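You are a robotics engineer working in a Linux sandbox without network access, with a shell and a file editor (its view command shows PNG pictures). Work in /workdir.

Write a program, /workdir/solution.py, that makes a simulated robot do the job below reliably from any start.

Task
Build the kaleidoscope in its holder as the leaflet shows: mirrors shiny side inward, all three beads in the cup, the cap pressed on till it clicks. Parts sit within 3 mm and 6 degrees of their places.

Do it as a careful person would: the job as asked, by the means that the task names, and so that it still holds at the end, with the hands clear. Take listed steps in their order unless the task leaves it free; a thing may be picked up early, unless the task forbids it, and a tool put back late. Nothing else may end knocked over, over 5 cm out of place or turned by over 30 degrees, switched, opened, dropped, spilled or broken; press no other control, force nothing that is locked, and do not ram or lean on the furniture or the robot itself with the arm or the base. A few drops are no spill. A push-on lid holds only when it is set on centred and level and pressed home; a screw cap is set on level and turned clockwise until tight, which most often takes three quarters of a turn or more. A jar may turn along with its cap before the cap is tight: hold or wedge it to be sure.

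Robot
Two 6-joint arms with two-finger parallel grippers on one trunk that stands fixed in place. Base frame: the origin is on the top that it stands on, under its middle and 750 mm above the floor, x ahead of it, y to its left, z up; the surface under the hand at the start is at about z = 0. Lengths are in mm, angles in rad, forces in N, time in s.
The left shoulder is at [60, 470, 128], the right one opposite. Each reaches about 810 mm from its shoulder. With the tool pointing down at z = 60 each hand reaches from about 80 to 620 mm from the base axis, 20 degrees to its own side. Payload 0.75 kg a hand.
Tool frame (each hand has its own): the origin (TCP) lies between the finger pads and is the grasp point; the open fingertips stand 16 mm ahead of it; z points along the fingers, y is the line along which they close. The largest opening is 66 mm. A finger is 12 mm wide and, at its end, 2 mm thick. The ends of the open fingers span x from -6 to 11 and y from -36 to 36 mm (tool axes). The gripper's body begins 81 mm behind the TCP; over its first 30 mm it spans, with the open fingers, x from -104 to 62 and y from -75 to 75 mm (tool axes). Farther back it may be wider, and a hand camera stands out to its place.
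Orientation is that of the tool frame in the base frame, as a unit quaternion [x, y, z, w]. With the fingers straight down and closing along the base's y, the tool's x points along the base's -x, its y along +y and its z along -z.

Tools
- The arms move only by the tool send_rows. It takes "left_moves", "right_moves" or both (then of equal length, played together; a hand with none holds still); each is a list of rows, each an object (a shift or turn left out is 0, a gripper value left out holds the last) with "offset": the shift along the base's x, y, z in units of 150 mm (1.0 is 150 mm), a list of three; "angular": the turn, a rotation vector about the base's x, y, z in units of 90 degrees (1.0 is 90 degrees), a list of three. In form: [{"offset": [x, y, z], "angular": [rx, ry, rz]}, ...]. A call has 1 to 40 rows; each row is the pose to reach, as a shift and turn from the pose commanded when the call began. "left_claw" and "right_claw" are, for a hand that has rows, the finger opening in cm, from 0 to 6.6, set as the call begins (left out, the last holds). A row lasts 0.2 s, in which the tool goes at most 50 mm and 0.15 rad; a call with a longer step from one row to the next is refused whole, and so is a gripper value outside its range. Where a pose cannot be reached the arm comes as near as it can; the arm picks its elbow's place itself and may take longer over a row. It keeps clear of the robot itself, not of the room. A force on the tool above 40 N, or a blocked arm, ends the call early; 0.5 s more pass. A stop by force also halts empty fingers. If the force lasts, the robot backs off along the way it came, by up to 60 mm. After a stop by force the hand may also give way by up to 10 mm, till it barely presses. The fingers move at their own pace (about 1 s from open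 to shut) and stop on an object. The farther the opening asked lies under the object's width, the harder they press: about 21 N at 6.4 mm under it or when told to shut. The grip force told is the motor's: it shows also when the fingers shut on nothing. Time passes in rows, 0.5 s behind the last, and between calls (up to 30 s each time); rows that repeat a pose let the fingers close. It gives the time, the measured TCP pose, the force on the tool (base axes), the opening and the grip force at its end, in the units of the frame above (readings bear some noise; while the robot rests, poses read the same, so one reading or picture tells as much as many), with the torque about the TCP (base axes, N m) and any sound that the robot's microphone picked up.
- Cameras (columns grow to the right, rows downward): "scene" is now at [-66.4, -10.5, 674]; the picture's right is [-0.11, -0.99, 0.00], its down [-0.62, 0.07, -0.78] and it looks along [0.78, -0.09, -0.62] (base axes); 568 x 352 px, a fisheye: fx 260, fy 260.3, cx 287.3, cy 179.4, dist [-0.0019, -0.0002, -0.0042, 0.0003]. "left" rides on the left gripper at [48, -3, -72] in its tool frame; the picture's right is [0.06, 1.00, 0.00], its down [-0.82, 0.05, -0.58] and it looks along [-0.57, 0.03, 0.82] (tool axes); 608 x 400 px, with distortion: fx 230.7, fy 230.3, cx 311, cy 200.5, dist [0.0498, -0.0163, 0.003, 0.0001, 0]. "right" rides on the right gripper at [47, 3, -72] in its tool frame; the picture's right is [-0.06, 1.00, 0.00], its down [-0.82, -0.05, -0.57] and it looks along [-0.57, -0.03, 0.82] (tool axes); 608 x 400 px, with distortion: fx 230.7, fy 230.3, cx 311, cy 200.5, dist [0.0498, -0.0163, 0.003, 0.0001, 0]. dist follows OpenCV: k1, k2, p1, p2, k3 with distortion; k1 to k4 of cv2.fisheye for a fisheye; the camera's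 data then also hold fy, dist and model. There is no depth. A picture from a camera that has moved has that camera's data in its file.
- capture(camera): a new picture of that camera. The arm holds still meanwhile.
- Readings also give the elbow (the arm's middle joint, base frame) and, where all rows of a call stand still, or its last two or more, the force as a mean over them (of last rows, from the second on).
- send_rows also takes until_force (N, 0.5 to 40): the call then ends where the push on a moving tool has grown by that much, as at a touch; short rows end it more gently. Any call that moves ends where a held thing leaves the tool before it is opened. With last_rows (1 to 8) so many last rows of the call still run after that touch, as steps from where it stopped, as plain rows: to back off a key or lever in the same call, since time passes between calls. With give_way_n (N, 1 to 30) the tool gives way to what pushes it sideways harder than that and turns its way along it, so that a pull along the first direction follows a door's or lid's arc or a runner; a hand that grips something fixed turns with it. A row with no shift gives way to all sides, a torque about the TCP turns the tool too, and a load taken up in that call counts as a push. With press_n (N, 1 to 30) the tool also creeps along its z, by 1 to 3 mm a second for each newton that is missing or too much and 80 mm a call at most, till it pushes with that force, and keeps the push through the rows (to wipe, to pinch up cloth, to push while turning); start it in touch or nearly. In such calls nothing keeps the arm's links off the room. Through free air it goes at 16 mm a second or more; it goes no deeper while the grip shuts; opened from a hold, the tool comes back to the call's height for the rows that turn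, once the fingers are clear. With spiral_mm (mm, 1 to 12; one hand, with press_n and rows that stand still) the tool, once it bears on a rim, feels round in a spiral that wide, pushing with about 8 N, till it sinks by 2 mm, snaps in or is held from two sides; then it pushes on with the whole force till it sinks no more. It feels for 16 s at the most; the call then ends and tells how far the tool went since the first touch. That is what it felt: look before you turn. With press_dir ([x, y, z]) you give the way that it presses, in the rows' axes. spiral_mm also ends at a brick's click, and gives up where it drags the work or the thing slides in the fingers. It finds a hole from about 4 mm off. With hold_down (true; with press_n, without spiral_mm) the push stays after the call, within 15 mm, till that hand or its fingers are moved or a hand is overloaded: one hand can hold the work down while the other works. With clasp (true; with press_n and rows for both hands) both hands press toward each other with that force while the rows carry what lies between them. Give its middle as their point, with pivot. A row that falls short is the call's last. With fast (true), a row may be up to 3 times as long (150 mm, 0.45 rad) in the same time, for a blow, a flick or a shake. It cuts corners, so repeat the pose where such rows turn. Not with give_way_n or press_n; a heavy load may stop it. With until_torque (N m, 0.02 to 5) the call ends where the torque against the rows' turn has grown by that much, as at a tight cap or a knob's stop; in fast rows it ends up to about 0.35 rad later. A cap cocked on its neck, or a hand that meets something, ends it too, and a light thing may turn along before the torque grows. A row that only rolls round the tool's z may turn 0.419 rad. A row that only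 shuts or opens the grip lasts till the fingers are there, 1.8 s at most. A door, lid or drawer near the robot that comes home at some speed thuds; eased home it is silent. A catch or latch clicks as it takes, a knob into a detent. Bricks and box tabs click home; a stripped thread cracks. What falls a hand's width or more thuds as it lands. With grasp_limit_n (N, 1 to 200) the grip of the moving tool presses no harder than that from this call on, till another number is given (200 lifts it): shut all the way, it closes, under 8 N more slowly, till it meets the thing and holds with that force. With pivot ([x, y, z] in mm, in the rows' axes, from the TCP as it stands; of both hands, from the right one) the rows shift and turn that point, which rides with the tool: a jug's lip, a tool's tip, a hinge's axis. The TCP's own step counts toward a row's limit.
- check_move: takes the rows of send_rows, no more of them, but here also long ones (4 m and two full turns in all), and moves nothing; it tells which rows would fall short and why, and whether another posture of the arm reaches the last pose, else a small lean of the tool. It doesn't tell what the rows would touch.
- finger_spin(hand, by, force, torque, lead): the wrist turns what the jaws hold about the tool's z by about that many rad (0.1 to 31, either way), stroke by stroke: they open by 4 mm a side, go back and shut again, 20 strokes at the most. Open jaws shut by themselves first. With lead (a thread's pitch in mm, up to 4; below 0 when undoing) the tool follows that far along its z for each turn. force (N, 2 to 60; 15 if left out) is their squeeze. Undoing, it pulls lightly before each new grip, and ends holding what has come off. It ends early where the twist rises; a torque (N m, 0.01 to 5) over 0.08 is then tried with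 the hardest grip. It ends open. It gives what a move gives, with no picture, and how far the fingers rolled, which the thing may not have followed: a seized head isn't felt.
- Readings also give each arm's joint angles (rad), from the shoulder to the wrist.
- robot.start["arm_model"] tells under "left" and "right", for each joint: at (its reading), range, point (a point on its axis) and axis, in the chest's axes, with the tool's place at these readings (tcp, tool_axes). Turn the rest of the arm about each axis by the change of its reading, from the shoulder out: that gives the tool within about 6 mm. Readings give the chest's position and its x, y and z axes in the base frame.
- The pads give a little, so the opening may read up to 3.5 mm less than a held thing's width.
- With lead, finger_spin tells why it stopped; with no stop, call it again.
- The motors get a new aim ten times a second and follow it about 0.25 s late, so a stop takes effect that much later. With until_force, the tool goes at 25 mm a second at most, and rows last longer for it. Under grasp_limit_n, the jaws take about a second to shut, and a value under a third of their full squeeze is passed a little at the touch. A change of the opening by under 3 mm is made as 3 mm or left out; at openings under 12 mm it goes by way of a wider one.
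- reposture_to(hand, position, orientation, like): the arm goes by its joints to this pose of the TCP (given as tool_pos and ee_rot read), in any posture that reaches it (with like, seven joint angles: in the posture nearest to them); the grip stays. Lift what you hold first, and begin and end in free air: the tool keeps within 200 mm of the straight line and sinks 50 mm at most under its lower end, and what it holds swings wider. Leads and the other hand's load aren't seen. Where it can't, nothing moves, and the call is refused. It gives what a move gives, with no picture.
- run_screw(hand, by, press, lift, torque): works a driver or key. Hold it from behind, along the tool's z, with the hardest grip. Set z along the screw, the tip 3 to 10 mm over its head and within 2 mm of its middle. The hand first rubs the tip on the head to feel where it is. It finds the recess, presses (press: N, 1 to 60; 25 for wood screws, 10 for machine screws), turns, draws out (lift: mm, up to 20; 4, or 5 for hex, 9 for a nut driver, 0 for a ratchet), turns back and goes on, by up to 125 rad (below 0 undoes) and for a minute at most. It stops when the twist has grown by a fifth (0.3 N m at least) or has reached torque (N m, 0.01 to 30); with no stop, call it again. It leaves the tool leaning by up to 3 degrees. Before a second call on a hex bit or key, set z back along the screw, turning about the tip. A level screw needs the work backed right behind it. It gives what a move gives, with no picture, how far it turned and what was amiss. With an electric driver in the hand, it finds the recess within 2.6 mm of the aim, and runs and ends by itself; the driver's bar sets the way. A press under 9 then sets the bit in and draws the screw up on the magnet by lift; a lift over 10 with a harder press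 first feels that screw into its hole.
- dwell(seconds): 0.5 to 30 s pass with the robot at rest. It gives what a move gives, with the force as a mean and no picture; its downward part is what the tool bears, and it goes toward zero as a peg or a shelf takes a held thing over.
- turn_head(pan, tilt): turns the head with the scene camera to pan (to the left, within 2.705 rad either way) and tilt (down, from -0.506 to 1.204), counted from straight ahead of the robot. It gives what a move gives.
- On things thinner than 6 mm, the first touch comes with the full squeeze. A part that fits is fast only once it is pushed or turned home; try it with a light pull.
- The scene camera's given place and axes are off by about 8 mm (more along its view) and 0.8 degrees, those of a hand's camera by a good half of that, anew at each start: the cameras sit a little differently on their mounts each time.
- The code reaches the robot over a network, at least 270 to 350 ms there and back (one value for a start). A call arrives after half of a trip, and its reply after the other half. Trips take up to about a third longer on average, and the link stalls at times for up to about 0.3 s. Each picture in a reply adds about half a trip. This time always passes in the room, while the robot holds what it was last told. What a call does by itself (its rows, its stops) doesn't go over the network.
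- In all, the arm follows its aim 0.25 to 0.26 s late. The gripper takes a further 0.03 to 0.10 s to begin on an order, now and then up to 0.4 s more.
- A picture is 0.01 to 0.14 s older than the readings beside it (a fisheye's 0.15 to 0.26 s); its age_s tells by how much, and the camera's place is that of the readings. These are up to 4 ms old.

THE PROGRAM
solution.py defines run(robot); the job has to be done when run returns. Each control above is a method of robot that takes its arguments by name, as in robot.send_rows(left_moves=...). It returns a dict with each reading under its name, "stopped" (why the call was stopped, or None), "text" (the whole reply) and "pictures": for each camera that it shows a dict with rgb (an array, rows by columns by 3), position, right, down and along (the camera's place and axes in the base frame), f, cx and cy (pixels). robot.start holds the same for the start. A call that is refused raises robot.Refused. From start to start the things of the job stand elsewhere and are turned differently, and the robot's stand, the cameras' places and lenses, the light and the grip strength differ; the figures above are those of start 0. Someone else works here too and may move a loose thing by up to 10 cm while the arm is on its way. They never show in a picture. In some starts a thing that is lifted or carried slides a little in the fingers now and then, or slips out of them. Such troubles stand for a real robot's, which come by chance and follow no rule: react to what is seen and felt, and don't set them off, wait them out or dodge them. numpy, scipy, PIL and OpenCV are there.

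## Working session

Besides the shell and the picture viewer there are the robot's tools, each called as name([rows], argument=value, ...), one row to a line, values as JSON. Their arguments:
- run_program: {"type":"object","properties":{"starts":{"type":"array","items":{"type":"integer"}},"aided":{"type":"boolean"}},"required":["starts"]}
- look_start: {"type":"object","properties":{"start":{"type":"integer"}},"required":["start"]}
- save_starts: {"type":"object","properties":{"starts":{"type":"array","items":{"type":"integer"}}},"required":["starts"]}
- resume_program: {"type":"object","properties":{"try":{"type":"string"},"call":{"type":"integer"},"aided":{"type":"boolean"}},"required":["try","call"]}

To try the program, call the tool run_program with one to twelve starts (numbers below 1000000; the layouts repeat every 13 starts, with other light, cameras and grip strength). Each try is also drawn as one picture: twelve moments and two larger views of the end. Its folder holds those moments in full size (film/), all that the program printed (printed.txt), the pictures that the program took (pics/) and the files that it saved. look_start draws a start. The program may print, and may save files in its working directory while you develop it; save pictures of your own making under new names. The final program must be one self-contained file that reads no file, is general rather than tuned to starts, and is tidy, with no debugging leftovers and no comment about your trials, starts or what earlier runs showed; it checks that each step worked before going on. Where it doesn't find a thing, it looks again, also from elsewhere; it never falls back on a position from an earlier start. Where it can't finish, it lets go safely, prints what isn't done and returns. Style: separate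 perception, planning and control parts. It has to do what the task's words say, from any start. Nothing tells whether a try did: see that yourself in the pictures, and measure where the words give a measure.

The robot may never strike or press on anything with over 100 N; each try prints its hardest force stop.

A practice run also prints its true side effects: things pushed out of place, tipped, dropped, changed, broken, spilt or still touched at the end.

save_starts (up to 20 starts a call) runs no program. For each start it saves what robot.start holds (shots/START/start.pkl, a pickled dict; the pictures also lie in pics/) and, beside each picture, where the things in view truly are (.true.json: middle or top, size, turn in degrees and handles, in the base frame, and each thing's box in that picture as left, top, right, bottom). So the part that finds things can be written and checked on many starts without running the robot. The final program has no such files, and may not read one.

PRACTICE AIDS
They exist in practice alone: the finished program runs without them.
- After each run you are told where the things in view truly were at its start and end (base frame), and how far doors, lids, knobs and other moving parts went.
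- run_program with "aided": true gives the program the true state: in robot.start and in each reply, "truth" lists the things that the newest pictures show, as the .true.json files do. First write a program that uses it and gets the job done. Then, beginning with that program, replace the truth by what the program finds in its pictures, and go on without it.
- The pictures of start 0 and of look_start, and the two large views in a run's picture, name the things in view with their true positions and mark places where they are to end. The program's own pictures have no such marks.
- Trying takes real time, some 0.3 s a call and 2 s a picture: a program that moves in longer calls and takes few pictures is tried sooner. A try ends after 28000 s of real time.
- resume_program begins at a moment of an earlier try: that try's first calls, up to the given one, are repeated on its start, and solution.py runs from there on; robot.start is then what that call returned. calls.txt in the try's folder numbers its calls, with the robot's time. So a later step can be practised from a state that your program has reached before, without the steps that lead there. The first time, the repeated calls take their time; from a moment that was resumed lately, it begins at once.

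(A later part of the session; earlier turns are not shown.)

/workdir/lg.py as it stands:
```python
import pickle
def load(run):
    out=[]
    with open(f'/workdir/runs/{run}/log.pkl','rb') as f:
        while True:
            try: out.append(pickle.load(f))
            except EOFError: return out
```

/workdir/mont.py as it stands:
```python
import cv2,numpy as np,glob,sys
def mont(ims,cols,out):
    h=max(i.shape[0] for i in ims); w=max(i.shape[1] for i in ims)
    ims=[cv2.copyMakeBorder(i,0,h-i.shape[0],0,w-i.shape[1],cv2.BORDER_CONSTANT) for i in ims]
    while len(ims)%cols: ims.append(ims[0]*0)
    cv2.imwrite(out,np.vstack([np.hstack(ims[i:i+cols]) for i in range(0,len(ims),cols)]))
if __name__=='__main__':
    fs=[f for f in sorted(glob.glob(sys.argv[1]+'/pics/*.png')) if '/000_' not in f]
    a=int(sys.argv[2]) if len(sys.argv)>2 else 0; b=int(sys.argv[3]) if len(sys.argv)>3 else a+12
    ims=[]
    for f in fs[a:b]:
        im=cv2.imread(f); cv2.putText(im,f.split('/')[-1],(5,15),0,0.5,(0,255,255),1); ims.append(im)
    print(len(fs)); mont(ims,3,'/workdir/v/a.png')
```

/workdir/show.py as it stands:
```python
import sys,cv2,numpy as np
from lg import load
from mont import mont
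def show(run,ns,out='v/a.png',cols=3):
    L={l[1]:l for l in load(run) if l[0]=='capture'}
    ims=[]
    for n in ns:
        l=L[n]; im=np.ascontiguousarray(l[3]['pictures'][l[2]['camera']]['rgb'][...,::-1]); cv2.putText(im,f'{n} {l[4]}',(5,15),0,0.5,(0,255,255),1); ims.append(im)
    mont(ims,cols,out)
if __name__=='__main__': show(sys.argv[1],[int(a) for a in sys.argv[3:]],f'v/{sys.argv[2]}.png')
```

run_program(starts=[20,24,17,21], aided=true)

```text
start 20: the program ran to its end; ended at 239 s after 156 calls; force stops 0; side effects: none; picture: runs/014_start20/film.png
truly, at the start (base frame, mm): mirror strip middle [459.0, -245.0, 67.0], turned 90.0 degrees; mirror strip middle [459.0, -305.0, 67.0], turned 90.0 degrees; mirror strip middle [459.0, -365.0, 67.0], turned 90.0 degrees; grip collar middle [518.0, -333.0, 20.0], turned 88.0 degrees; bead cup middle [427.0, 54.0, 27.0], turned 21.0 degrees; glass bead middle [648.0, -137.0, 17.0], turned -89.0 degrees; glass bead middle [608.0, 240.0, 17.0], turned -106.0 degrees; glass bead middle [503.0, 109.0, 17.0], turned 48.0 degrees; end cap middle [472.0, 233.0, 30.0], turned 10.0 degrees; kaleidoscope leaflet middle [171.0, -96.0, 133.0], turned 88.0 degrees; kaleidoscope tube middle [470.0, -75.0, 75.0], turned 90.0 degrees; kaleidoscope board middle [530.0, -75.0, 22.0], turned 90.0 degrees
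truly, at the end (base frame, mm): mirror strip middle [459.0, -245.0, 67.0], turned 90.0 degrees; mirror strip middle [459.0, -305.0, 67.0], turned 90.0 degrees; mirror strip middle [459.0, -365.0, 67.0], turned 90.0 degrees; grip collar middle [518.0, -333.0, 20.0], turned 88.0 degrees; bead cup middle [411.0, 137.0, 27.0], turned 19.0 degrees; glass bead middle [648.0, -137.0, 17.0], turned -89.0 degrees; glass bead middle [608.0, 240.0, 17.0], turned -106.0 degrees; glass bead middle [503.0, 109.0, 17.0], turned 48.0 degrees; end cap middle [497.0, -182.0, 30.0], turned 78.0 degrees; kaleidoscope tube middle [470.0, -75.0, 75.0], turned 91.0 degrees; kaleidoscope board middle [530.0, -75.0, 22.0], turned 90.0 degrees; kaleidoscope leaflet middle [171.0, -96.0, 133.0], turned 88.0 degrees
 truth end cap [  27. -107.   30.] 78.0 180
[]
press -56 42
  go 3 [-1.7 -1.9 -2.3  0.1  0.2  0. ]
    settle 1 [-0.1 -0.3  0.1 -0.2 -0.1 -0.1]
    settle 1 [-0.1  0.1 -0.1  0.2  0.1 -0.5]
call 132
[ 0.    0.08  0.06 -0.04  0.12 -0.  ] [-17.83  14.88 -96.27]
4 [[ -4.19   3.02 168.5 ]] [-1.3  2.6 -1.7] ["left joints allow a turn about the tool's z of: [2.967, -2.967]"]
   truth end cap [  27. -107.   30.] 78.0 180
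   truth kaleidoscope tube [ 0.  0. 75.] 90.0 0
8 [[ -6.95   3.92 166.8 ]] [-1.2  0.8  2.1] ["left joints allow a turn about the tool's z of: [2.967, -2.967]"]
   truth end cap [  27. -107.   30.] 78.0 180
   truth kaleidoscope tube [ 0.  0. 75.] 90.0 0
12 [[-10.5    5.7  154.62]] [-1.7  1.6  1.6] ["left joints allow a turn about the tool's z of: [2.967, -2.967]"]
   truth end cap [  27. -107.   30.] 78.0 180
   truth kaleidoscope tube [ 0.  0. 75.] 90.0 0
16 [[-13.79   9.35 141.55]] [-3.5  6.5 -0.2] ["left joints allow a turn about the tool's z of: [2.967, -2.967]"]
   truth end cap [  27. -107.   30.] 78.0 180
   truth kaleidoscope tube [ 0.  0. 75.] 90.0 0
20 [[-17.07  12.08 131.54]] [0.7 0.3 3.5] ["left joints allow a turn about the tool's z of: [2.967, -2.967]"]
   truth end cap [  27. -107.   30.] 78.0 180
   truth kaleidoscope tube [ 0.  0. 75.] 90.0 0
24 [[-20.6   12.86 122.62]] [ 2.1 -3.   6.2] ["left joints allow a turn about the tool's z of: [2.967, -2.967]"]
   truth end cap [  27. -107.   30.] 78.0 180
   truth kaleidoscope tube [ 0.  0. 75.] 90.0 0
28 [[-26.13  14.77 108.53]] [ 1.6 -2.8  3.6] ["left joints allow a turn about the tool's z of: [2.967, -2.967]"]
   truth end cap [  27. -107.   30.] 78.0 180
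   truth kaleidoscope tube [ 0.  0. 75.] 90.0 0
32 [[-29.83  19.03  95.49]] [-2.7  5.9  2. ] ["left joints allow a turn about the tool's z of: [2.967, -2.967]"]
   truth end cap [  27. -107.   30.] 78.0 180
   truth kaleidoscope tube [ 0.  0. 75.] 90.0 0
36 [[-34.39  21.89  85.31]] [ 2.3 -3.9  4.5] ["left joints allow a turn about the tool's z of: [2.967, -2.967]"]
   truth end cap [  27. -107.   30.] 78.0 180
   truth kaleidoscope tube [ 0.  0. 75.] 90.0 0
40 [[-38.62  26.84  72.8 ]] [-5.1  7.2  0.4] ["left joints allow a turn about the tool's z of: [2.967, -2.967]"]
   truth end cap [  27. -107.   30.] 78.0 180
   truth kaleidoscope tube [ 0.  0. 75.] 90.0 0
   truth end cap [  27. -107.   30.] 78.0 180
   truth bead cup [-59. 212.  27.] 19.0 0
   truth end cap [  27. -107.   30.] 78.0 180
   truth bead cup [-59. 212.  27.] 19.0 0

start 24: the program ran to its end; ended at 246 s after 153 calls; force stops 1, the hardest at 40 N; side effects: none; picture: runs/014_start24/film.png
truly, at the start (base frame, mm): mirror strip middle [459.0, -195.0, 67.0], turned 90.0 degrees; mirror strip middle [459.0, -255.0, 67.0], turned 90.0 degrees; mirror strip middle [459.0, -315.0, 67.0], turned 90.0 degrees; grip collar middle [529.0, -130.0, 20.0], turned -171.0 degrees; bead cup middle [392.0, -38.0, 27.0], turned -141.0 degrees; glass bead middle [601.0, 297.0, 17.0], turned -39.0 degrees; glass bead middle [501.0, 132.0, 17.0], turned 13.0 degrees; glass bead middle [584.0, -24.0, 17.0], turned 150.0 degrees; end cap middle [343.0, 213.0, 26.0], turned -107.0 degrees; kaleidoscope leaflet middle [175.0, -18.0, 133.0], turned 86.0 degrees; kaleidoscope tube middle [470.0, -25.0, 75.0], turned 90.0 degrees; kaleidoscope board middle [530.0, -25.0, 22.0], turned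 90.0 degrees
truly, at the end (base frame, mm): mirror strip middle [459.0, -195.0, 67.0], turned 90.0 degrees; mirror strip middle [459.0, -255.0, 67.0], turned 90.0 degrees; mirror strip middle [459.0, -315.0, 67.0], turned 90.0 degrees; grip collar middle [529.0, -130.0, 20.0], turned -171.0 degrees; glass bead middle [601.0, 297.0, 17.0], turned -39.0 degrees; glass bead middle [501.0, 132.0, 17.0], turned 13.0 degrees; glass bead middle [584.0, -24.0, 17.0], turned 150.0 degrees; end cap middle [470.0, -25.0, 152.0], turned -78.0 degrees; kaleidoscope tube middle [470.0, -25.0, 75.0], turned 90.0 degrees; kaleidoscope board middle [530.0, -25.0, 22.0], turned 90.0 degrees; kaleidoscope leaflet middle [175.0, -18.0, 133.0], turned 86.0 degrees
91]"]
   truth end cap [  0.   2. 153.] -77.0 1
   truth kaleidoscope tube [ 0.  1. 75.] 90.0 1
12 [[ -2.99   5.62 174.15]] [ 2.1 -3.5  9.8] ["left joints allow a turn about the tool's z of: [2.618, -3.491]", 'heard: snap']
   truth end cap [ -2.   6. 153.] -78.0 2
   truth kaleidoscope tube [-1.  3. 76.] 90.0 2
16 [[ -2.73   6.48 174.32]] [-1.6  1.5 12.4] ["left joints allow a turn about the tool's z of: [2.618, -3.491]"]
   truth end cap [ -1.   7. 153.] -78.0 3
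   truth kaleidoscope tube [-1.  3. 76.] 90.0 3
20 [[ -2.77   8.9  174.27]] [-5.3  3.  15.5] ["left joints allow a turn about the tool's z of: [2.618, -3.491]"]
   truth end cap [ -1.   9. 153.] -78.0 3
   truth kaleidoscope tube [-1.  4. 76.] 90.0 3
24 [[ -2.49   9.01 174.18]] [-2.5  0.1 20.3] ["left joints allow a turn about the tool's z of: [2.618, -3.491]"]
   truth end cap [ -1.   9. 153.] -78.0 4
   truth kaleidoscope tube [-1.  4. 76.] 90.0 3
28 [[ -3.13  10.25 174.07]] [ 0.1 -3.7 26.8] ["left joints allow a turn about the tool's z of: [2.618, -3.491]"]
   truth end cap [ -1.  10. 153.] -78.0 4
   truth kaleidoscope tube [-1.  5. 77.] 90.0 4
STOP clock: 240.9
left_tool_pos: [463.0, -15.1, 195.3]
left_ee_rot: [0.567, 0.776, -0.118, 0.249]
left_ft_force: [-3.3, 4.3, 0.0]
left_wrist_torque: [0.28, 0.05, -0.03]
left_grip_width: 0.0
left_finger_force: 0.0
left_joint angles: [0.838, 0.654, 0.0, 0.801, 0.136, 1.147, -0.447]
left_elbow: [214.1, 299.0, 329.9]
right_tool_pos: [375.0, -79.7, 216.3]
right_ee_rot: [0.687, -0.53, 0.287, -0.405]
right_ft_force: [-1.6, -2.0, -2.4]
right_wrist_torque: [0.09, -0.06, -0.05]
right_grip_width: 57.2
right_finger_force: 0.1
right_joint angles: [1.155, 0.103, 0.0, 1.819, -1.162, 0.791, 0.017]
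right_elbow: [96.0, -387.9, 420.0]
left joints allow a turn about the tool's z of: [2.618, -3.491]
chest position: [0.0, -0.1, 127.9]
chest axes: [[1.0, 0.0, 0.0001], [0.0, 1.0, 0.0], [-0.0001, 0.0, 1.0]]
head pan, tilt: [0.002, 0.901]
stops so far: 1, the hardest at 40 N
stopped in row 3 (left hand): the force on the tool passed its limit at 40 N (the readings are from after the stop); the commanded pose is now the measured one
the left arm stopped: stopped in row 3 (left hand): the force on the tool passed its limit at 40 N (the readings are from after the stop); the commanded pose is now the measured one
   truth end cap [  0.   0. 152.] -78.0 0
   truth bead cup [  0.   0. 152.] 173.0 0
   truth end cap [  0.   0. 152.] -78.0 0
   truth bead cup [  0.   0. 152.] 173.0 0

start 17: the program ran to its end; ended at 254 s after 162 calls; force stops 1, the hardest at 40 N; side effects: none; picture: runs/014_start17/film.png
truly, at the start (base frame, mm): mirror strip middle [459.0, -145.0, 67.0], turned 90.0 degrees; mirror strip middle [459.0, -205.0, 67.0], turned 90.0 degrees; mirror strip middle [459.0, -265.0, 67.0], turned 90.0 degrees; grip collar middle [634.0, 73.0, 20.0], turned 118.0 degrees; bead cup middle [340.0, 175.0, 22.0], turned 169.0 degrees; glass bead middle [561.0, 52.0, 17.0], turned 66.0 degrees; glass bead middle [601.0, 183.0, 17.0], turned -150.0 degrees; end cap middle [458.0, 257.0, 30.0], turned -133.0 degrees; kaleidoscope leaflet middle [188.0, -27.0, 133.0], turned 88.0 degrees; kaleidoscope tube middle [470.0, 25.0, 75.0], turned 90.0 degrees; kaleidoscope board middle [530.0, 25.0, 22.0], turned 90.0 degrees
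truly, at the end (base frame, mm): mirror strip middle [459.0, -145.0, 67.0], turned 90.0 degrees; mirror strip middle [459.0, -205.0, 67.0], turned 90.0 degrees; mirror strip middle [459.0, -265.0, 67.0], turned 90.0 degrees; grip collar middle [634.0, 73.0, 20.0], turned 118.0 degrees; glass bead middle [561.0, 52.0, 17.0], turned 66.0 degrees; glass bead middle [601.0, 183.0, 17.0], turned -150.0 degrees; end cap middle [470.0, 25.0, 152.0], turned -136.0 degrees; kaleidoscope tube middle [470.0, 25.0, 75.0], turned 90.0 degrees; kaleidoscope board middle [530.0, 25.0, 22.0], turned 90.0 degrees; kaleidoscope leaflet middle [188.0, -27.0, 133.0], turned 88.0 degrees
2]"]
   truth end cap [ -2.   1. 153.] -136.0 1
   truth kaleidoscope tube [-1.  0. 75.] 90.0 1
12 [[ -3.85   2.76 173.73]] [ 10.  -10.2  13.5] ["left joints allow a turn about the tool's z of: [2.793, -3.142]"]
   truth end cap [ -2.   2. 153.] -136.0 3
   truth kaleidoscope tube [-1.  0. 75.] 90.0 1
16 [[ -6.75   5.39 173.83]] [-4.9  5.6  8.5] ["left joints allow a turn about the tool's z of: [2.793, -3.142]", 'heard: snap']
   truth end cap [ -5.   4. 153.] -136.0 3
   truth kaleidoscope tube [-2.  2. 76.] 90.0 3
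20 [[ -6.98   5.42 173.97]] [-6.8  6.5 11.5] ["left joints allow a turn about the tool's z of: [2.793, -3.142]"]
   truth end cap [ -5.   5. 153.] -136.0 3
   truth kaleidoscope tube [-3.  2. 76.] 90.0 3
24 [[ -7.26   6.57 173.83]] [-5.2  6.1 15.8] ["left joints allow a turn about the tool's z of: [2.793, -3.142]"]
   truth end cap [ -6.   5. 153.] -136.0 3
   truth kaleidoscope tube [-3.  3. 76.] 90.0 3
28 [[ -7.69   6.99 173.8 ]] [ 1.8 -1.8 23.7] ["left joints allow a turn about the tool's z of: [2.793, -3.142]"]
   truth end cap [ -6.   6. 153.] -136.0 3
   truth kaleidoscope tube [-3.  3. 76.] 90.0 3
STOP clock: 249.1
left_tool_pos: [460.3, 27.2, 191.2]
left_ee_rot: [0.451, 0.871, -0.075, 0.178]
left_ft_force: [1.7, -2.5, 1.7]
left_wrist_torque: [0.14, 0.05, 0.0]
left_grip_width: 0.0
left_finger_force: 0.2
left_joint angles: [0.829, 0.627, 0.0, 0.81, 0.019, 1.318, -0.127]
left_elbow: [211.1, 305.0, 336.1]
right_tool_pos: [447.3, -45.1, 193.4]
right_ee_rot: [0.842, -0.215, 0.091, -0.486]
right_ft_force: [-3.3, -2.1, -2.7]
right_wrist_torque: [0.06, -0.09, -0.08]
right_grip_width: 66.0
right_finger_force: 0.1
right_joint angles: [0.707, 0.26, 0.0, 1.677, 1.065, 0.421, -2.761]
right_elbow: [161.9, -382.9, 403.0]
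left joints allow a turn about the tool's z of: [2.793, -3.142]
chest position: [0.2, -0.1, 128.0]
chest axes: [[1.0, 0.0, 0.0], [0.0, 1.0, 0.0], [0.0, 0.0, 1.0]]
head pan, tilt: [0.0, 0.902]
stops so far: 1, the hardest at 40 N
stopped in row 3 (left hand): the force on the tool passed its limit at 40 N (the readings are from after the stop); the commanded pose is now the measured one
the left arm stopped: stopped in row 3 (left hand): the force on the tool passed its limit at 40 N (the readings are from after the stop); the commanded pose is now the measured one
   truth end cap [  0.   0. 152.] -136.0 0
   truth bead cup [  0.   0. 152.] -167.0 0
   truth end cap [  0.   0. 152.] -136.0 0
   truth bead cup [  0.   0. 152.] -167.0 0

start 21: the program ran to its end; ended at 246 s after 159 calls; force stops 0; side effects: none; picture: runs/014_start21/film.png
truly, at the start (base frame, mm): mirror strip middle [459.0, -145.0, 67.0], turned 90.0 degrees; mirror strip middle [459.0, -205.0, 67.0], turned 90.0 degrees; mirror strip middle [459.0, -265.0, 67.0], turned 90.0 degrees; grip collar middle [594.0, 19.0, 20.0], turned -130.0 degrees; bead cup middle [399.0, -27.0, 27.0], turned -100.0 degrees; glass bead middle [583.0, 321.0, 17.0], turned 52.0 degrees; glass bead middle [582.0, 253.0, 17.0], turned -170.0 degrees; glass bead middle [543.0, 138.0, 17.0], turned -149.0 degrees; end cap middle [465.0, 219.0, 30.0], turned -64.0 degrees; kaleidoscope leaflet middle [213.0, 25.0, 133.0], turned 87.0 degrees; kaleidoscope tube middle [470.0, 25.0, 75.0], turned 90.0 degrees; kaleidoscope board middle [530.0, 25.0, 22.0], turned 90.0 degrees
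truly, at the end (base frame, mm): mirror strip middle [461.0, -145.0, 67.0], turned 90.0 degrees; mirror strip middle [461.0, -205.0, 67.0], turned 90.0 degrees; mirror strip middle [461.0, -265.0, 67.0], turned 90.0 degrees; grip collar middle [594.0, 19.0, 20.0], turned -130.0 degrees; bead cup middle [482.0, 90.0, 27.0], turned -88.0 degrees; glass bead middle [583.0, 321.0, 17.0], turned 52.0 degrees; end cap middle [483.0, -43.0, 38.0], turned 97.0 degrees; kaleidoscope tube middle [475.0, 35.0, 79.0], turned 90.0 degrees; kaleidoscope leaflet middle [213.0, 25.0, 133.0], turned 87.0 degrees; kaleidoscope board middle [530.0, 25.0, 22.0], turned 90.0 degrees
truth end cap [-11. -23. 159.] -153.0 29
   truth end cap [ 13. -68.  38.] 97.0 90
[]
press -64 20
  go 3 [-1.6  0.  -1.9  0.   0.5 -0.1]
    settle 3 [ 0.6  0.6 -0.8  0.   0.4 -0.1]
    settle 0 [ 1.   0.2 -0.2 -0.5  0.2 -0.3]
call 135
[ 0.    0.07  0.05 -0.01  0.06 -0.  ] [-13.3   10.77 -64.24]
4 [[ -2.88   2.27 167.37]] [ 2.2 -2.  -1.1] ["left joints allow a turn about the tool's z of: [2.618, -3.316]"]
   truth end cap [ 13. -68.  38.] 97.0 90
   truth kaleidoscope tube [ 5. 10. 79.] 90.0 12
8 [[ -3.91   3.18 164.89]] [ 4.2 -3.9  1.7] ["left joints allow a turn about the tool's z of: [2.618, -3.316]"]
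   truth end cap [ 13. -68.  38.] 97.0 90
   truth kaleidoscope tube [ 5. 10. 79.] 90.0 12
12 [[ -6.17   5.14 161.56]] [ 4.4 -5.2  4.5] ["left joints allow a turn about the tool's z of: [2.618, -3.316]"]
   truth end cap [ 13. -68.  38.] 97.0 90
   truth kaleidoscope tube [ 5. 10. 79.] 90.0 12
16 [[ -9.41   7.51 153.72]] [-5.   4.3 -0.7] ["left joints allow a turn about the tool's z of: [2.618, -3.316]"]
   truth end cap [ 13. -68.  38.] 97.0 90
   truth kaleidoscope tube [ 5. 10. 79.] 90.0 12
20 [[-11.26   8.51 148.54]] [ 2.3 -0.6  4.2] ["left joints allow a turn about the tool's z of: [2.618, -3.316]"]
   truth end cap [ 13. -68.  38.] 97.0 90
   truth kaleidoscope tube [ 5. 10. 79.] 90.0 12
24 [[-14.35  10.62 139.99]] [-2.6  5.1  0.8] ["left joints allow a turn about the tool's z of: [2.618, -3.316]"]
   truth end cap [ 13. -68.  38.] 97.0 90
   truth kaleidoscope tube [ 5. 10. 79.] 90.0 12
28 [[-16.9   11.71 132.33]] [ 1.7 -2.9  4.7] ["left joints allow a turn about the tool's z of: [2.618, -3.316]"]
   truth end cap [ 13. -68.  38.] 97.0 90
   truth kaleidoscope tube [ 5. 10. 79.] 90.0 12
32 [[-21.13  14.51 121.9 ]] [-8.2  9.3 -2.3] ["left joints allow a turn about the tool's z of: [2.618, -3.316]"]
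   truth end cap [ 13. -68.  38.] 97.0 90
   truth kaleidoscope tube [ 5. 10. 79.] 90.0 12
36 [[-22.52  15.53 116.77]] [-1.3  2.9  1.9] ["left joints allow a turn about the tool's z of: [2.618, -3.316]"]
   truth end cap [ 13. -68.  38.] 97.0 90
   truth kaleidoscope tube [ 5. 10. 79.] 90.0 12
40 [[-25.61  17.3  109.59]] [-0.2  1.5  2.2] ["left joints allow a turn about the tool's z of: [2.618, -3.316]"]
   truth end cap [ 13. -68.  38.] 97.0 90
   truth kaleidoscope tube [ 5. 10. 79.] 90.0 12
   truth end cap [ 13. -68.  38.] 97.0 90
   truth bead cup [12. 65. 27.] -88.0 0
   truth end cap [ 13. -68.  38.] 97.0 90
   truth bead cup [12. 65. 27.] -88.0 0
```

```bash
cd /workdir; for s in 20 21 24 17; do echo == $s; grep -v "^  go\|^left_\|^right_\|^chest\|^head" runs/014_start$s/printed.txt | head -48 | cut -c1-200; done; python3 - <<'E'
from lg import load
import numpy as np
for s in (20,21):
    prev=None
    for l in load(f'014_start{s}'):
        r=l[3]
        ex=[x for x in r['text'].split('\n') if not x.startswith(('left_','right_','chest','head','clock','left j','right j'))]
        if ex and l[0]!='capture' and l[0]!='start': print(s,l[1],l[0],ex)
        if l[0]=='capture':
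            c=[(t['centre'],t['tilt']) for t in r['truth'] if 'cup' in t['name']]
            if c and c!=prev: print(s,l[1],l[4],c); prev=c
E
```

```text
== 20
PICK cup left 6.1 call 30
    settle 1 [ 0.  -0.6  0.6  0.4  0.7  0.2]
    settle 3 [ 0.1  0.   0.3 -0.4  0.5 -0.2]
    settle 3 [-1.6 -1.4  0.6 -0.1 -0.5 -0.4]
  width 0.0
   truth bead cup [-59. 212.  27.] 19.0 0
  believed [-42.94 129.08  63.11]
    settle 0 [ 0.3 -0.4 -0.9  0.1 -0.1  0. ]
   truth bead cup [-59. 212.  27.] 19.0 0
  believed [ -0.57   0.46 173.33]
  down True [ 0.68 -0.32  1.86 -0.01 -0.   -0.  ] [ 10.9 -15.3   0.6]
   truth bead cup [-59. 212.  27.] 19.0 0
   truth bead cup [-59. 212.  27.] 19.0 0
[]
PICK cap left 6.1 call 75
    settle 1 [ 0.2 -0.3 -1.2  0.3  0.1  0.2]
    settle 1 [ 0.2 -0.2 -0.8  0.3  0.2 -0.2]
    settle 0 [ 0.9 -0.1  0.3 -0.1 -0.2 -0.1]
  width 52.0
   truth end cap [  5. 303.  65.] 10.0 1
  believed [  1.66 307.67  64.5 ]
    settle 6 [1.6 3.4 0.2 0.1 0.1 0.7]
   truth end cap [  0. -25. 216.] -54.0 3
  believed [ -1.67  -3.4  203.76]
  down True [-0.67 -0.83 -4.05  0.   -0.01 -0.  ] [  9.1 -12.8   3.3]
   truth end cap [  3. -21. 170.] -53.0 3
   truth end cap [  27. -107.   30.] 78.0 180
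[]
press -56 42
    settle 1 [-0.1 -0.3  0.1 -0.2 -0.1 -0.1]
    settle 1 [-0.1  0.1 -0.1  0.2  0.1 -0.5]
call 132
[ 0.    0.08  0.06 -0.04  0.12 -0.  ] [-17.83  14.88 -96.27]
4 [[ -4.19   3.02 168.5 ]] [-1.3  2.6 -1.7] ["left joints allow a turn about the tool's z of: [2.967, -2.967]"]
   truth end cap [  27. -107.   30.] 78.0 180
   truth kaleidoscope tube [ 0.  0. 75.] 90.0 0
8 [[ -6.95   3.92 166.8 ]] [-1.2  0.8  2.1] ["left joints allow a turn about the tool's z of: [2.967, -2.967]"]
   truth end cap [  27. -107.   30.] 78.0 180
   truth kaleidoscope tube [ 0.  0. 75.] 90.0 0
12 [[-10.5    5.7  154.62]] [-1.7  1.6  1.6] ["left joints allow a turn about the tool's z of: [2.967, -2.967]"]
   truth end cap [  27. -107.   30.] 78.0 180
   truth kaleidoscope tube [ 0.  0. 75.] 90.0 0
16 [[-13.79   9.35 141.55]] [-3.5  6.5 -0.2] ["left joints allow a turn about the tool's z of: [2.967, -2.967]"]
   truth end cap [  27. -107.   30.] 78.0 180
   truth kaleidoscope tube [ 0.  0. 75.] 90.0 0
20 [[-17.07  12.08 131.54]] [0.7 0.3 3.5] ["left joints allow a turn about the tool's z of: [2.967, -2.967]"]
   truth end cap [  27. -107.   30.] 78.0 180
   truth kaleidoscope tube [ 0.  0. 75.] 90.0 0
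== 21
PICK cup right 6.3 call 31
    settle 2 [ 0.8  0.5  0.2 -0.5  0.2  0. ]
    settle 0 [ 0.2  0.3 -0.   0.  -0.2  0.3]
    settle 0 [ 0.1 -0.4 -0.6  0.4  0.1 -0.3]
  width 48.4
   truth bead cup [-70. -51.  62.] -99.0 0
  believed [-70.7  -52.95  61.25]
    settle 6 [ 0.4  1.3 -1.7  0.1 -0.8 -0.4]
   truth bead cup [  2.   2. 175.] -89.0 0
  believed [ -1.    -2.11 173.99]
  down True [ 0.11 -1.9  -5.06 -0.    0.01 -0.  ] [ 8.5 12.   3. ]
   truth bead cup [  2.   5. 159.] -89.0 1
   truth bead cup [  0.   0. 155.] -89.0 17
[]
PICK cap left 6.4 call 77
    settle 0 [-0.8  0.2 -1.   0.2  0.4 -0.1]
    settle 0 [-0.4 -0.3 -1.2  0.4  0.8  0.2]
    settle 2 [-0.   0.5  0.1 -0.  -0.6  0.1]
  width 53.9
   truth end cap [ -6. 190.  65.] -64.0 1
  believed [ -4.8  193.55  66.47]
    settle 6 [ 1.1 -0.7 -0.7 -0.2 -0.2  0.1]
   truth end cap [-15. -18. 207.] -151.0 6
  believed [ -1.02   0.67 204.75]
  down True [-0.98  2.66 -3.38  0.01  0.01  0.  ] [ 0.4 -4.  13.1]
   truth end cap [-11. -23. 159.] -153.0 29
   truth end cap [ 13. -68.  38.] 97.0 90
[]
press -64 20
    settle 3 [ 0.6  0.6 -0.8  0.   0.4 -0.1]
    settle 0 [ 1.   0.2 -0.2 -0.5  0.2 -0.3]
call 135
[ 0.    0.07  0.05 -0.01  0.06 -0.  ] [-13.3   10.77 -64.24]
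4 [[ -2.88   2.27 167.37]] [ 2.2 -2.  -1.1] ["left joints allow a turn about the tool's z of: [2.618, -3.316]"]
   truth end cap [ 13. -68.  38.] 97.0 90
   truth kaleidoscope tube [ 5. 10. 79.] 90.0 12
8 [[ -3.91   3.18 164.89]] [ 4.2 -3.9  1.7] ["left joints allow a turn about the tool's z of: [2.618, -3.316]"]
   truth end cap [ 13. -68.  38.] 97.0 90
   truth kaleidoscope tube [ 5. 10. 79.] 90.0 12
12 [[ -6.17   5.14 161.56]] [ 4.4 -5.2  4.5] ["left joints allow a turn about the tool's z of: [2.618, -3.316]"]
   truth end cap [ 13. -68.  38.] 97.0 90
   truth kaleidoscope tube [ 5. 10. 79.] 90.0 12
16 [[ -9.41   7.51 153.72]] [-5.   4.3 -0.7] ["left joints allow a turn about the tool's z of: [2.618, -3.316]"]
   truth end cap [ 13. -68.  38.] 97.0 90
   truth kaleidoscope tube [ 5. 10. 79.] 90.0 12
20 [[-11.26   8.51 148.54]] [ 2.3 -0.6  4.2] ["left joints allow a turn about the tool's z of: [2.618, -3.316]"]
   truth end cap [ 13. -68.  38.] 97.0 90
   truth kaleidoscope tube [ 5. 10. 79.] 90.0 12
== 24
PICK cup right 6.4 call 32
    settle 0 [ 0.8  0.2  0.7  0.   0.1 -0. ]
    settle 0 [ 0.   0.3 -0.3  0.4 -0.2 -0. ]
    settle 3 [0.1 0.9 1.2 0.9 0.1 0.4]
  width 47.2
   truth bead cup [-77. -12.  62.] -141.0 0
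  believed [-77.03 -12.53  62.17]
    settle 1 [-0.3 -0.1 -0.6 -0.1  0.2  0.2]
   truth bead cup [  0.   0. 173.] 174.0 0
  believed [  0.24   0.14 173.14]
  down True [ 0.14 -1.19 -0.13 -0.    0.    0.  ] [14.9 17.7  4.2]
   truth bead cup [  0.   1. 152.] 174.0 0
   truth bead cup [  0.   0. 152.] 174.0 0
[]
PICK cap left 6.2 call 74
    settle 0 [-0.3  0.3 -0.4  0.1  0.4 -0.1]
    settle 0 [-0.6  0.2 -0.6  0.3  0.1 -0.3]
    settle 2 [ 0.1  0.3  0.5  0.3  0.2 -0.5]
  width 56.2
   truth end cap [-127.  237.   61.] -107.0 13
  believed [-126.85  238.2    60.8 ]
    settle 6 [-0.2 -0.2  0.1 -0.6  0.  -0.1]
   truth end cap [ -2.   2. 204.] -78.0 1
  believed [  0.2   -0.08 203.78]
  down True [-0.64  0.03 -2.36 -0.    0.    0.01] [ 10.4 -12.2   4.4]
   truth end cap [ -1.   2. 156.] -78.0 0
   truth end cap [  0.   0. 153.] -78.0 0
[]
press -68 34
    settle 3 [ 1.1  1.1  0.3 -0.3 -0.1 -0.3]
    settle 2 [ 2.1 -0.7  2.3 -0.8 -0.5 -0.5]
call 134
[ 0.    0.07  0.05  0.13  0.09 -0.  ] [  2.66  29.84 -83.34]
4 [[ -1.1   -0.24 174.73]] [ 2.8 -3.4  3.3] ["left joints allow a turn about the tool's z of: [2.618, -3.491]"]
   truth end cap [  0.   1. 153.] -77.0 1
   truth kaleidoscope tube [ 0.  0. 75.] 90.0 0
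8 [[ -1.47   1.73 174.65]] [  8.9 -10.4  10.3] ["left joints allow a turn about the tool's z of: [2.618, -3.491]"]
   truth end cap [  0.   2. 153.] -77.0 1
   truth kaleidoscope tube [ 0.  1. 75.] 90.0 1
12 [[ -2.99   5.62 174.15]] [ 2.1 -3.5  9.8] ["left joints allow a turn about the tool's z of: [2.618, -3.491]", 'heard: snap']
   truth end cap [ -2.   6. 153.] -78.0 2
   truth kaleidoscope tube [-1.  3. 76.] 90.0 2
16 [[ -2.73   6.48 174.32]] [-1.6  1.5 12.4] ["left joints allow a turn about the tool's z of: [2.618, -3.491]"]
   truth end cap [ -1.   7. 153.] -78.0 3
   truth kaleidoscope tube [-1.  3. 76.] 90.0 3
20 [[ -2.77   8.9  174.27]] [-5.3  3.  15.5] ["left joints allow a turn about the tool's z of: [2.618, -3.491]"]
   truth end cap [ -1.   9. 153.] -78.0 3
   truth kaleidoscope tube [-1.  4. 76.] 90.0 3
== 17
PICK cup left 6.2 call 31
    settle 2 [ 1.   0.7 -0.6  0.3  0.6 -0. ]
    settle 6 [-0.7 -1.  -0.3  0.4 -0.  -0.1]
    settle 2 [ 0.3  0.7  0.4  0.1  0.1 -0.3]
  width 47.6
   truth bead cup [-129.  150.   57.] 169.0 15
  believed [-129.85  150.09   57.13]
    settle 2 [-0.1  0.   1.1 -0.4 -0.1 -0.4]
   truth bead cup [  0.   1. 171.] -165.0 1
  believed [  0.29  -0.02 171.36]
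  down True [ 2.74  2.52 -4.18  0.01  0.    0.01] [ 13.7 -11.6   4. ]
   truth bead cup [ -3.  -1. 155.] -166.0 0
   truth bead cup [ -1.   0. 152.] -168.0 0
[]
PICK cap left 6.5 call 81
    settle 1 [-0.4 -0.3 -0.6 -0.   0.1 -0.1]
    settle 4 [-0.4  0.9 -0.9 -0.3 -0.4  0.2]
    settle 3 [ 2.1  0.4  0.8 -0.1 -0.2 -0.1]
  width 55.6
   truth end cap [-15. 231.  64.] -134.0 0
  believed [-11.16 232.    64.48]
    settle 5 [-0.2  0.6 -1.2 -0.1  0.6 -0.3]
   truth end cap [ -5.  -1. 205.] -144.0 1
  believed [  0.04  -0.58 205.26]
  down False [ -0.43   0.76 -35.38   0.01   0.02  -0.01] [ 11.  -11.2   9. ]
   truth end cap [ -5.   0. 188.] -144.0 1
   truth end cap [  0.   0. 153.] -136.0 0
[]
press -56 24
    settle 3 [-0.6  0.4 -6.4  0.1  0.5 -0.3]
    settle 2 [ 0.7  0.2  1.3 -0.1  0.4  0.1]
call 143
[ 0.    0.07  0.05  0.01  0.07 -0.  ] [-10.29  15.26 -66.07]
4 [[ -3.45   2.28 174.95]] [-6.1  6.4 -2.6] ["left joints allow a turn about the tool's z of: [2.793, -3.142]"]
   truth end cap [ -2.   2. 153.] -136.0 1
   truth kaleidoscope tube [-1.  1. 76.] 90.0 1
8 [[ -2.64   1.64 174.71]] [ 7.2 -7.9  8. ] ["left joints allow a turn about the tool's z of: [2.793, -3.142]"]
   truth end cap [ -2.   1. 153.] -136.0 1
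   truth kaleidoscope tube [-1.  0. 75.] 90.0 1
12 [[ -3.85   2.76 173.73]] [ 10.  -10.2  13.5] ["left joints allow a turn about the tool's z of: [2.793, -3.142]"]
   truth end cap [ -2.   2. 153.] -136.0 3
   truth kaleidoscope tube [-1.  0. 75.] 90.0 1
16 [[ -6.75   5.39 173.83]] [-4.9  5.6  8.5] ["left joints allow a turn about the tool's z of: [2.793, -3.142]", 'heard: snap']
   truth end cap [ -5.   4. 153.] -136.0 3
   truth kaleidoscope tube [-2.  2. 76.] 90.0 3
20 [[ -6.98   5.42 173.97]] [-6.8  6.5 11.5] ["left joints allow a turn about the tool's z of: [2.793, -3.142]"]
   truth end cap [ -5.   5. 153.] -136.0 3
   truth kaleidoscope tube [-3.  2. 76.] 90.0 3
20 6 scene [([427.0, 54.0, 27.0], 0)]
20 34 ready cup [([411.0, 137.0, 27.0], 0)]
21 6 scene [([399.0, -27.0, 27.0], 0)]
21 49 shut cup [([399.0, -26.0, 27.0], 0)]
21 53 lifted cup [([400.0, -26.0, 62.0], 0)]
21 55 hover cup [([468.0, 28.0, 174.0], 0)]
21 62 hover cup [([472.0, 27.0, 175.0], 0)]
21 69 watch down cup [([472.0, 30.0, 158.0], 1)]
21 70 down cup [([472.0, 30.0, 159.0], 1)]
21 73 watch free cup [([470.0, 25.0, 155.0], 17)]
21 119 watch down cap [([489.0, 48.0, 159.0], 64)]
21 120 down cap [([489.0, 49.0, 159.0], 64)]
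21 123 watch free cap [([491.0, 57.0, 162.0], 49)]
21 127 after cap [([482.0, 90.0, 27.0], 0)]
```

```bash
cd /workdir; cat > caps.py <<'E'
import sys
from lg import load
print(' | '.join(f"{l[1]} {l[2]['camera'][0]} {l[4]}" for l in load(sys.argv[1]) if l[0]=='capture'))
E
python3 caps.py 014_start20; python3 caps.py 014_start21; python3 caps.py 014_start17
```

```text
6 s scene | 7 l park | 9 l survey | 11 l survey | 13 l survey | 15 l survey | 17 l survey | 19 r park | 21 r survey | 23 r survey | 25 r survey | 27 r survey | 29 r survey | 34 l ready cup | 39 l half cup | 50 l open cup | 53 l shut cup | 57 l lifted cup | 59 l hover cup | 60 l hover cup | 62 r watch cup | 67 r watch down cup | 68 l down cup | 71 r watch free cup | 75 l after cup | 80 l ready cap | 85 l half cap | 91 l open cap | 94 l shut cap | 98 l lifted cap | 100 l hover cap | 107 l hover cap | 109 r watch cap | 117 r watch down cap | 118 l down cap | 121 r watch free cap | 125 l after cap | 134 r press | 136 r press | 138 r press | 140 r press | 142 r press | 144 r press | 146 r press | 148 r press | 150 r press | 152 r press | 154 r pressed | 156 r pressed
6 s scene | 7 l park | 9 l survey | 11 l survey | 13 l survey | 15 l survey | 17 l survey | 19 r park | 21 r survey | 23 r survey | 25 r survey | 28 r survey | 30 r survey | 35 r ready cup | 41 r half cup | 46 r open cup | 49 r shut cup | 53 r lifted cup | 55 r hover cup | 62 r hover cup | 64 l watch cup | 69 l watch down cup | 70 r down cup | 73 l watch free cup | 77 r after cup | 82 l ready cap | 86 l half cap | 93 l open cap | 96 l shut cap | 100 l lifted cap | 102 l hover cap | 109 l hover cap | 111 r watch cap | 119 r watch down cap | 120 l down cap | 123 r watch free cap | 127 l after cap | 137 r press | 139 r press | 141 r press | 143 r press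 | 145 r press | 147 r press | 149 r press | 151 r press | 153 r press | 155 r press | 157 r pressed | 159 r pressed
6 s scene | 7 l park | 9 l survey | 11 l survey | 13 l survey | 15 l survey | 17 l survey | 19 r park | 21 r survey | 23 r survey | 25 r survey | 28 r survey | 30 r survey | 35 l ready cup | 41 l half cup | 54 l open cup | 57 l shut cup | 61 l lifted cup | 63 l hover cup | 66 l hover cup | 68 r watch cup | 73 r watch down cup | 74 l down cup | 77 r watch free cup | 81 l after cup | 86 l ready cap | 91 l half cap | 103 l open cap | 106 l shut cap | 110 l lifted cap | 112 l hover cap | 118 l hover cap | 120 r watch cap | 125 r watch down cap | 126 l down cap | 129 r watch free cap | 133 l after cap | 145 r press | 147 r press | 149 r press | 151 r press | 153 r press | 155 r press | 157 r press | 160 r pressed | 162 r pressed
```

```bash
cd /workdir; python3 show.py 014_start20 a 34 39 80 85 91 94 98 100 107; python3 show.py 014_start21 b 35 46 53 62 64 73 82 93 96 100 109 159
```

```text
(no output)
```

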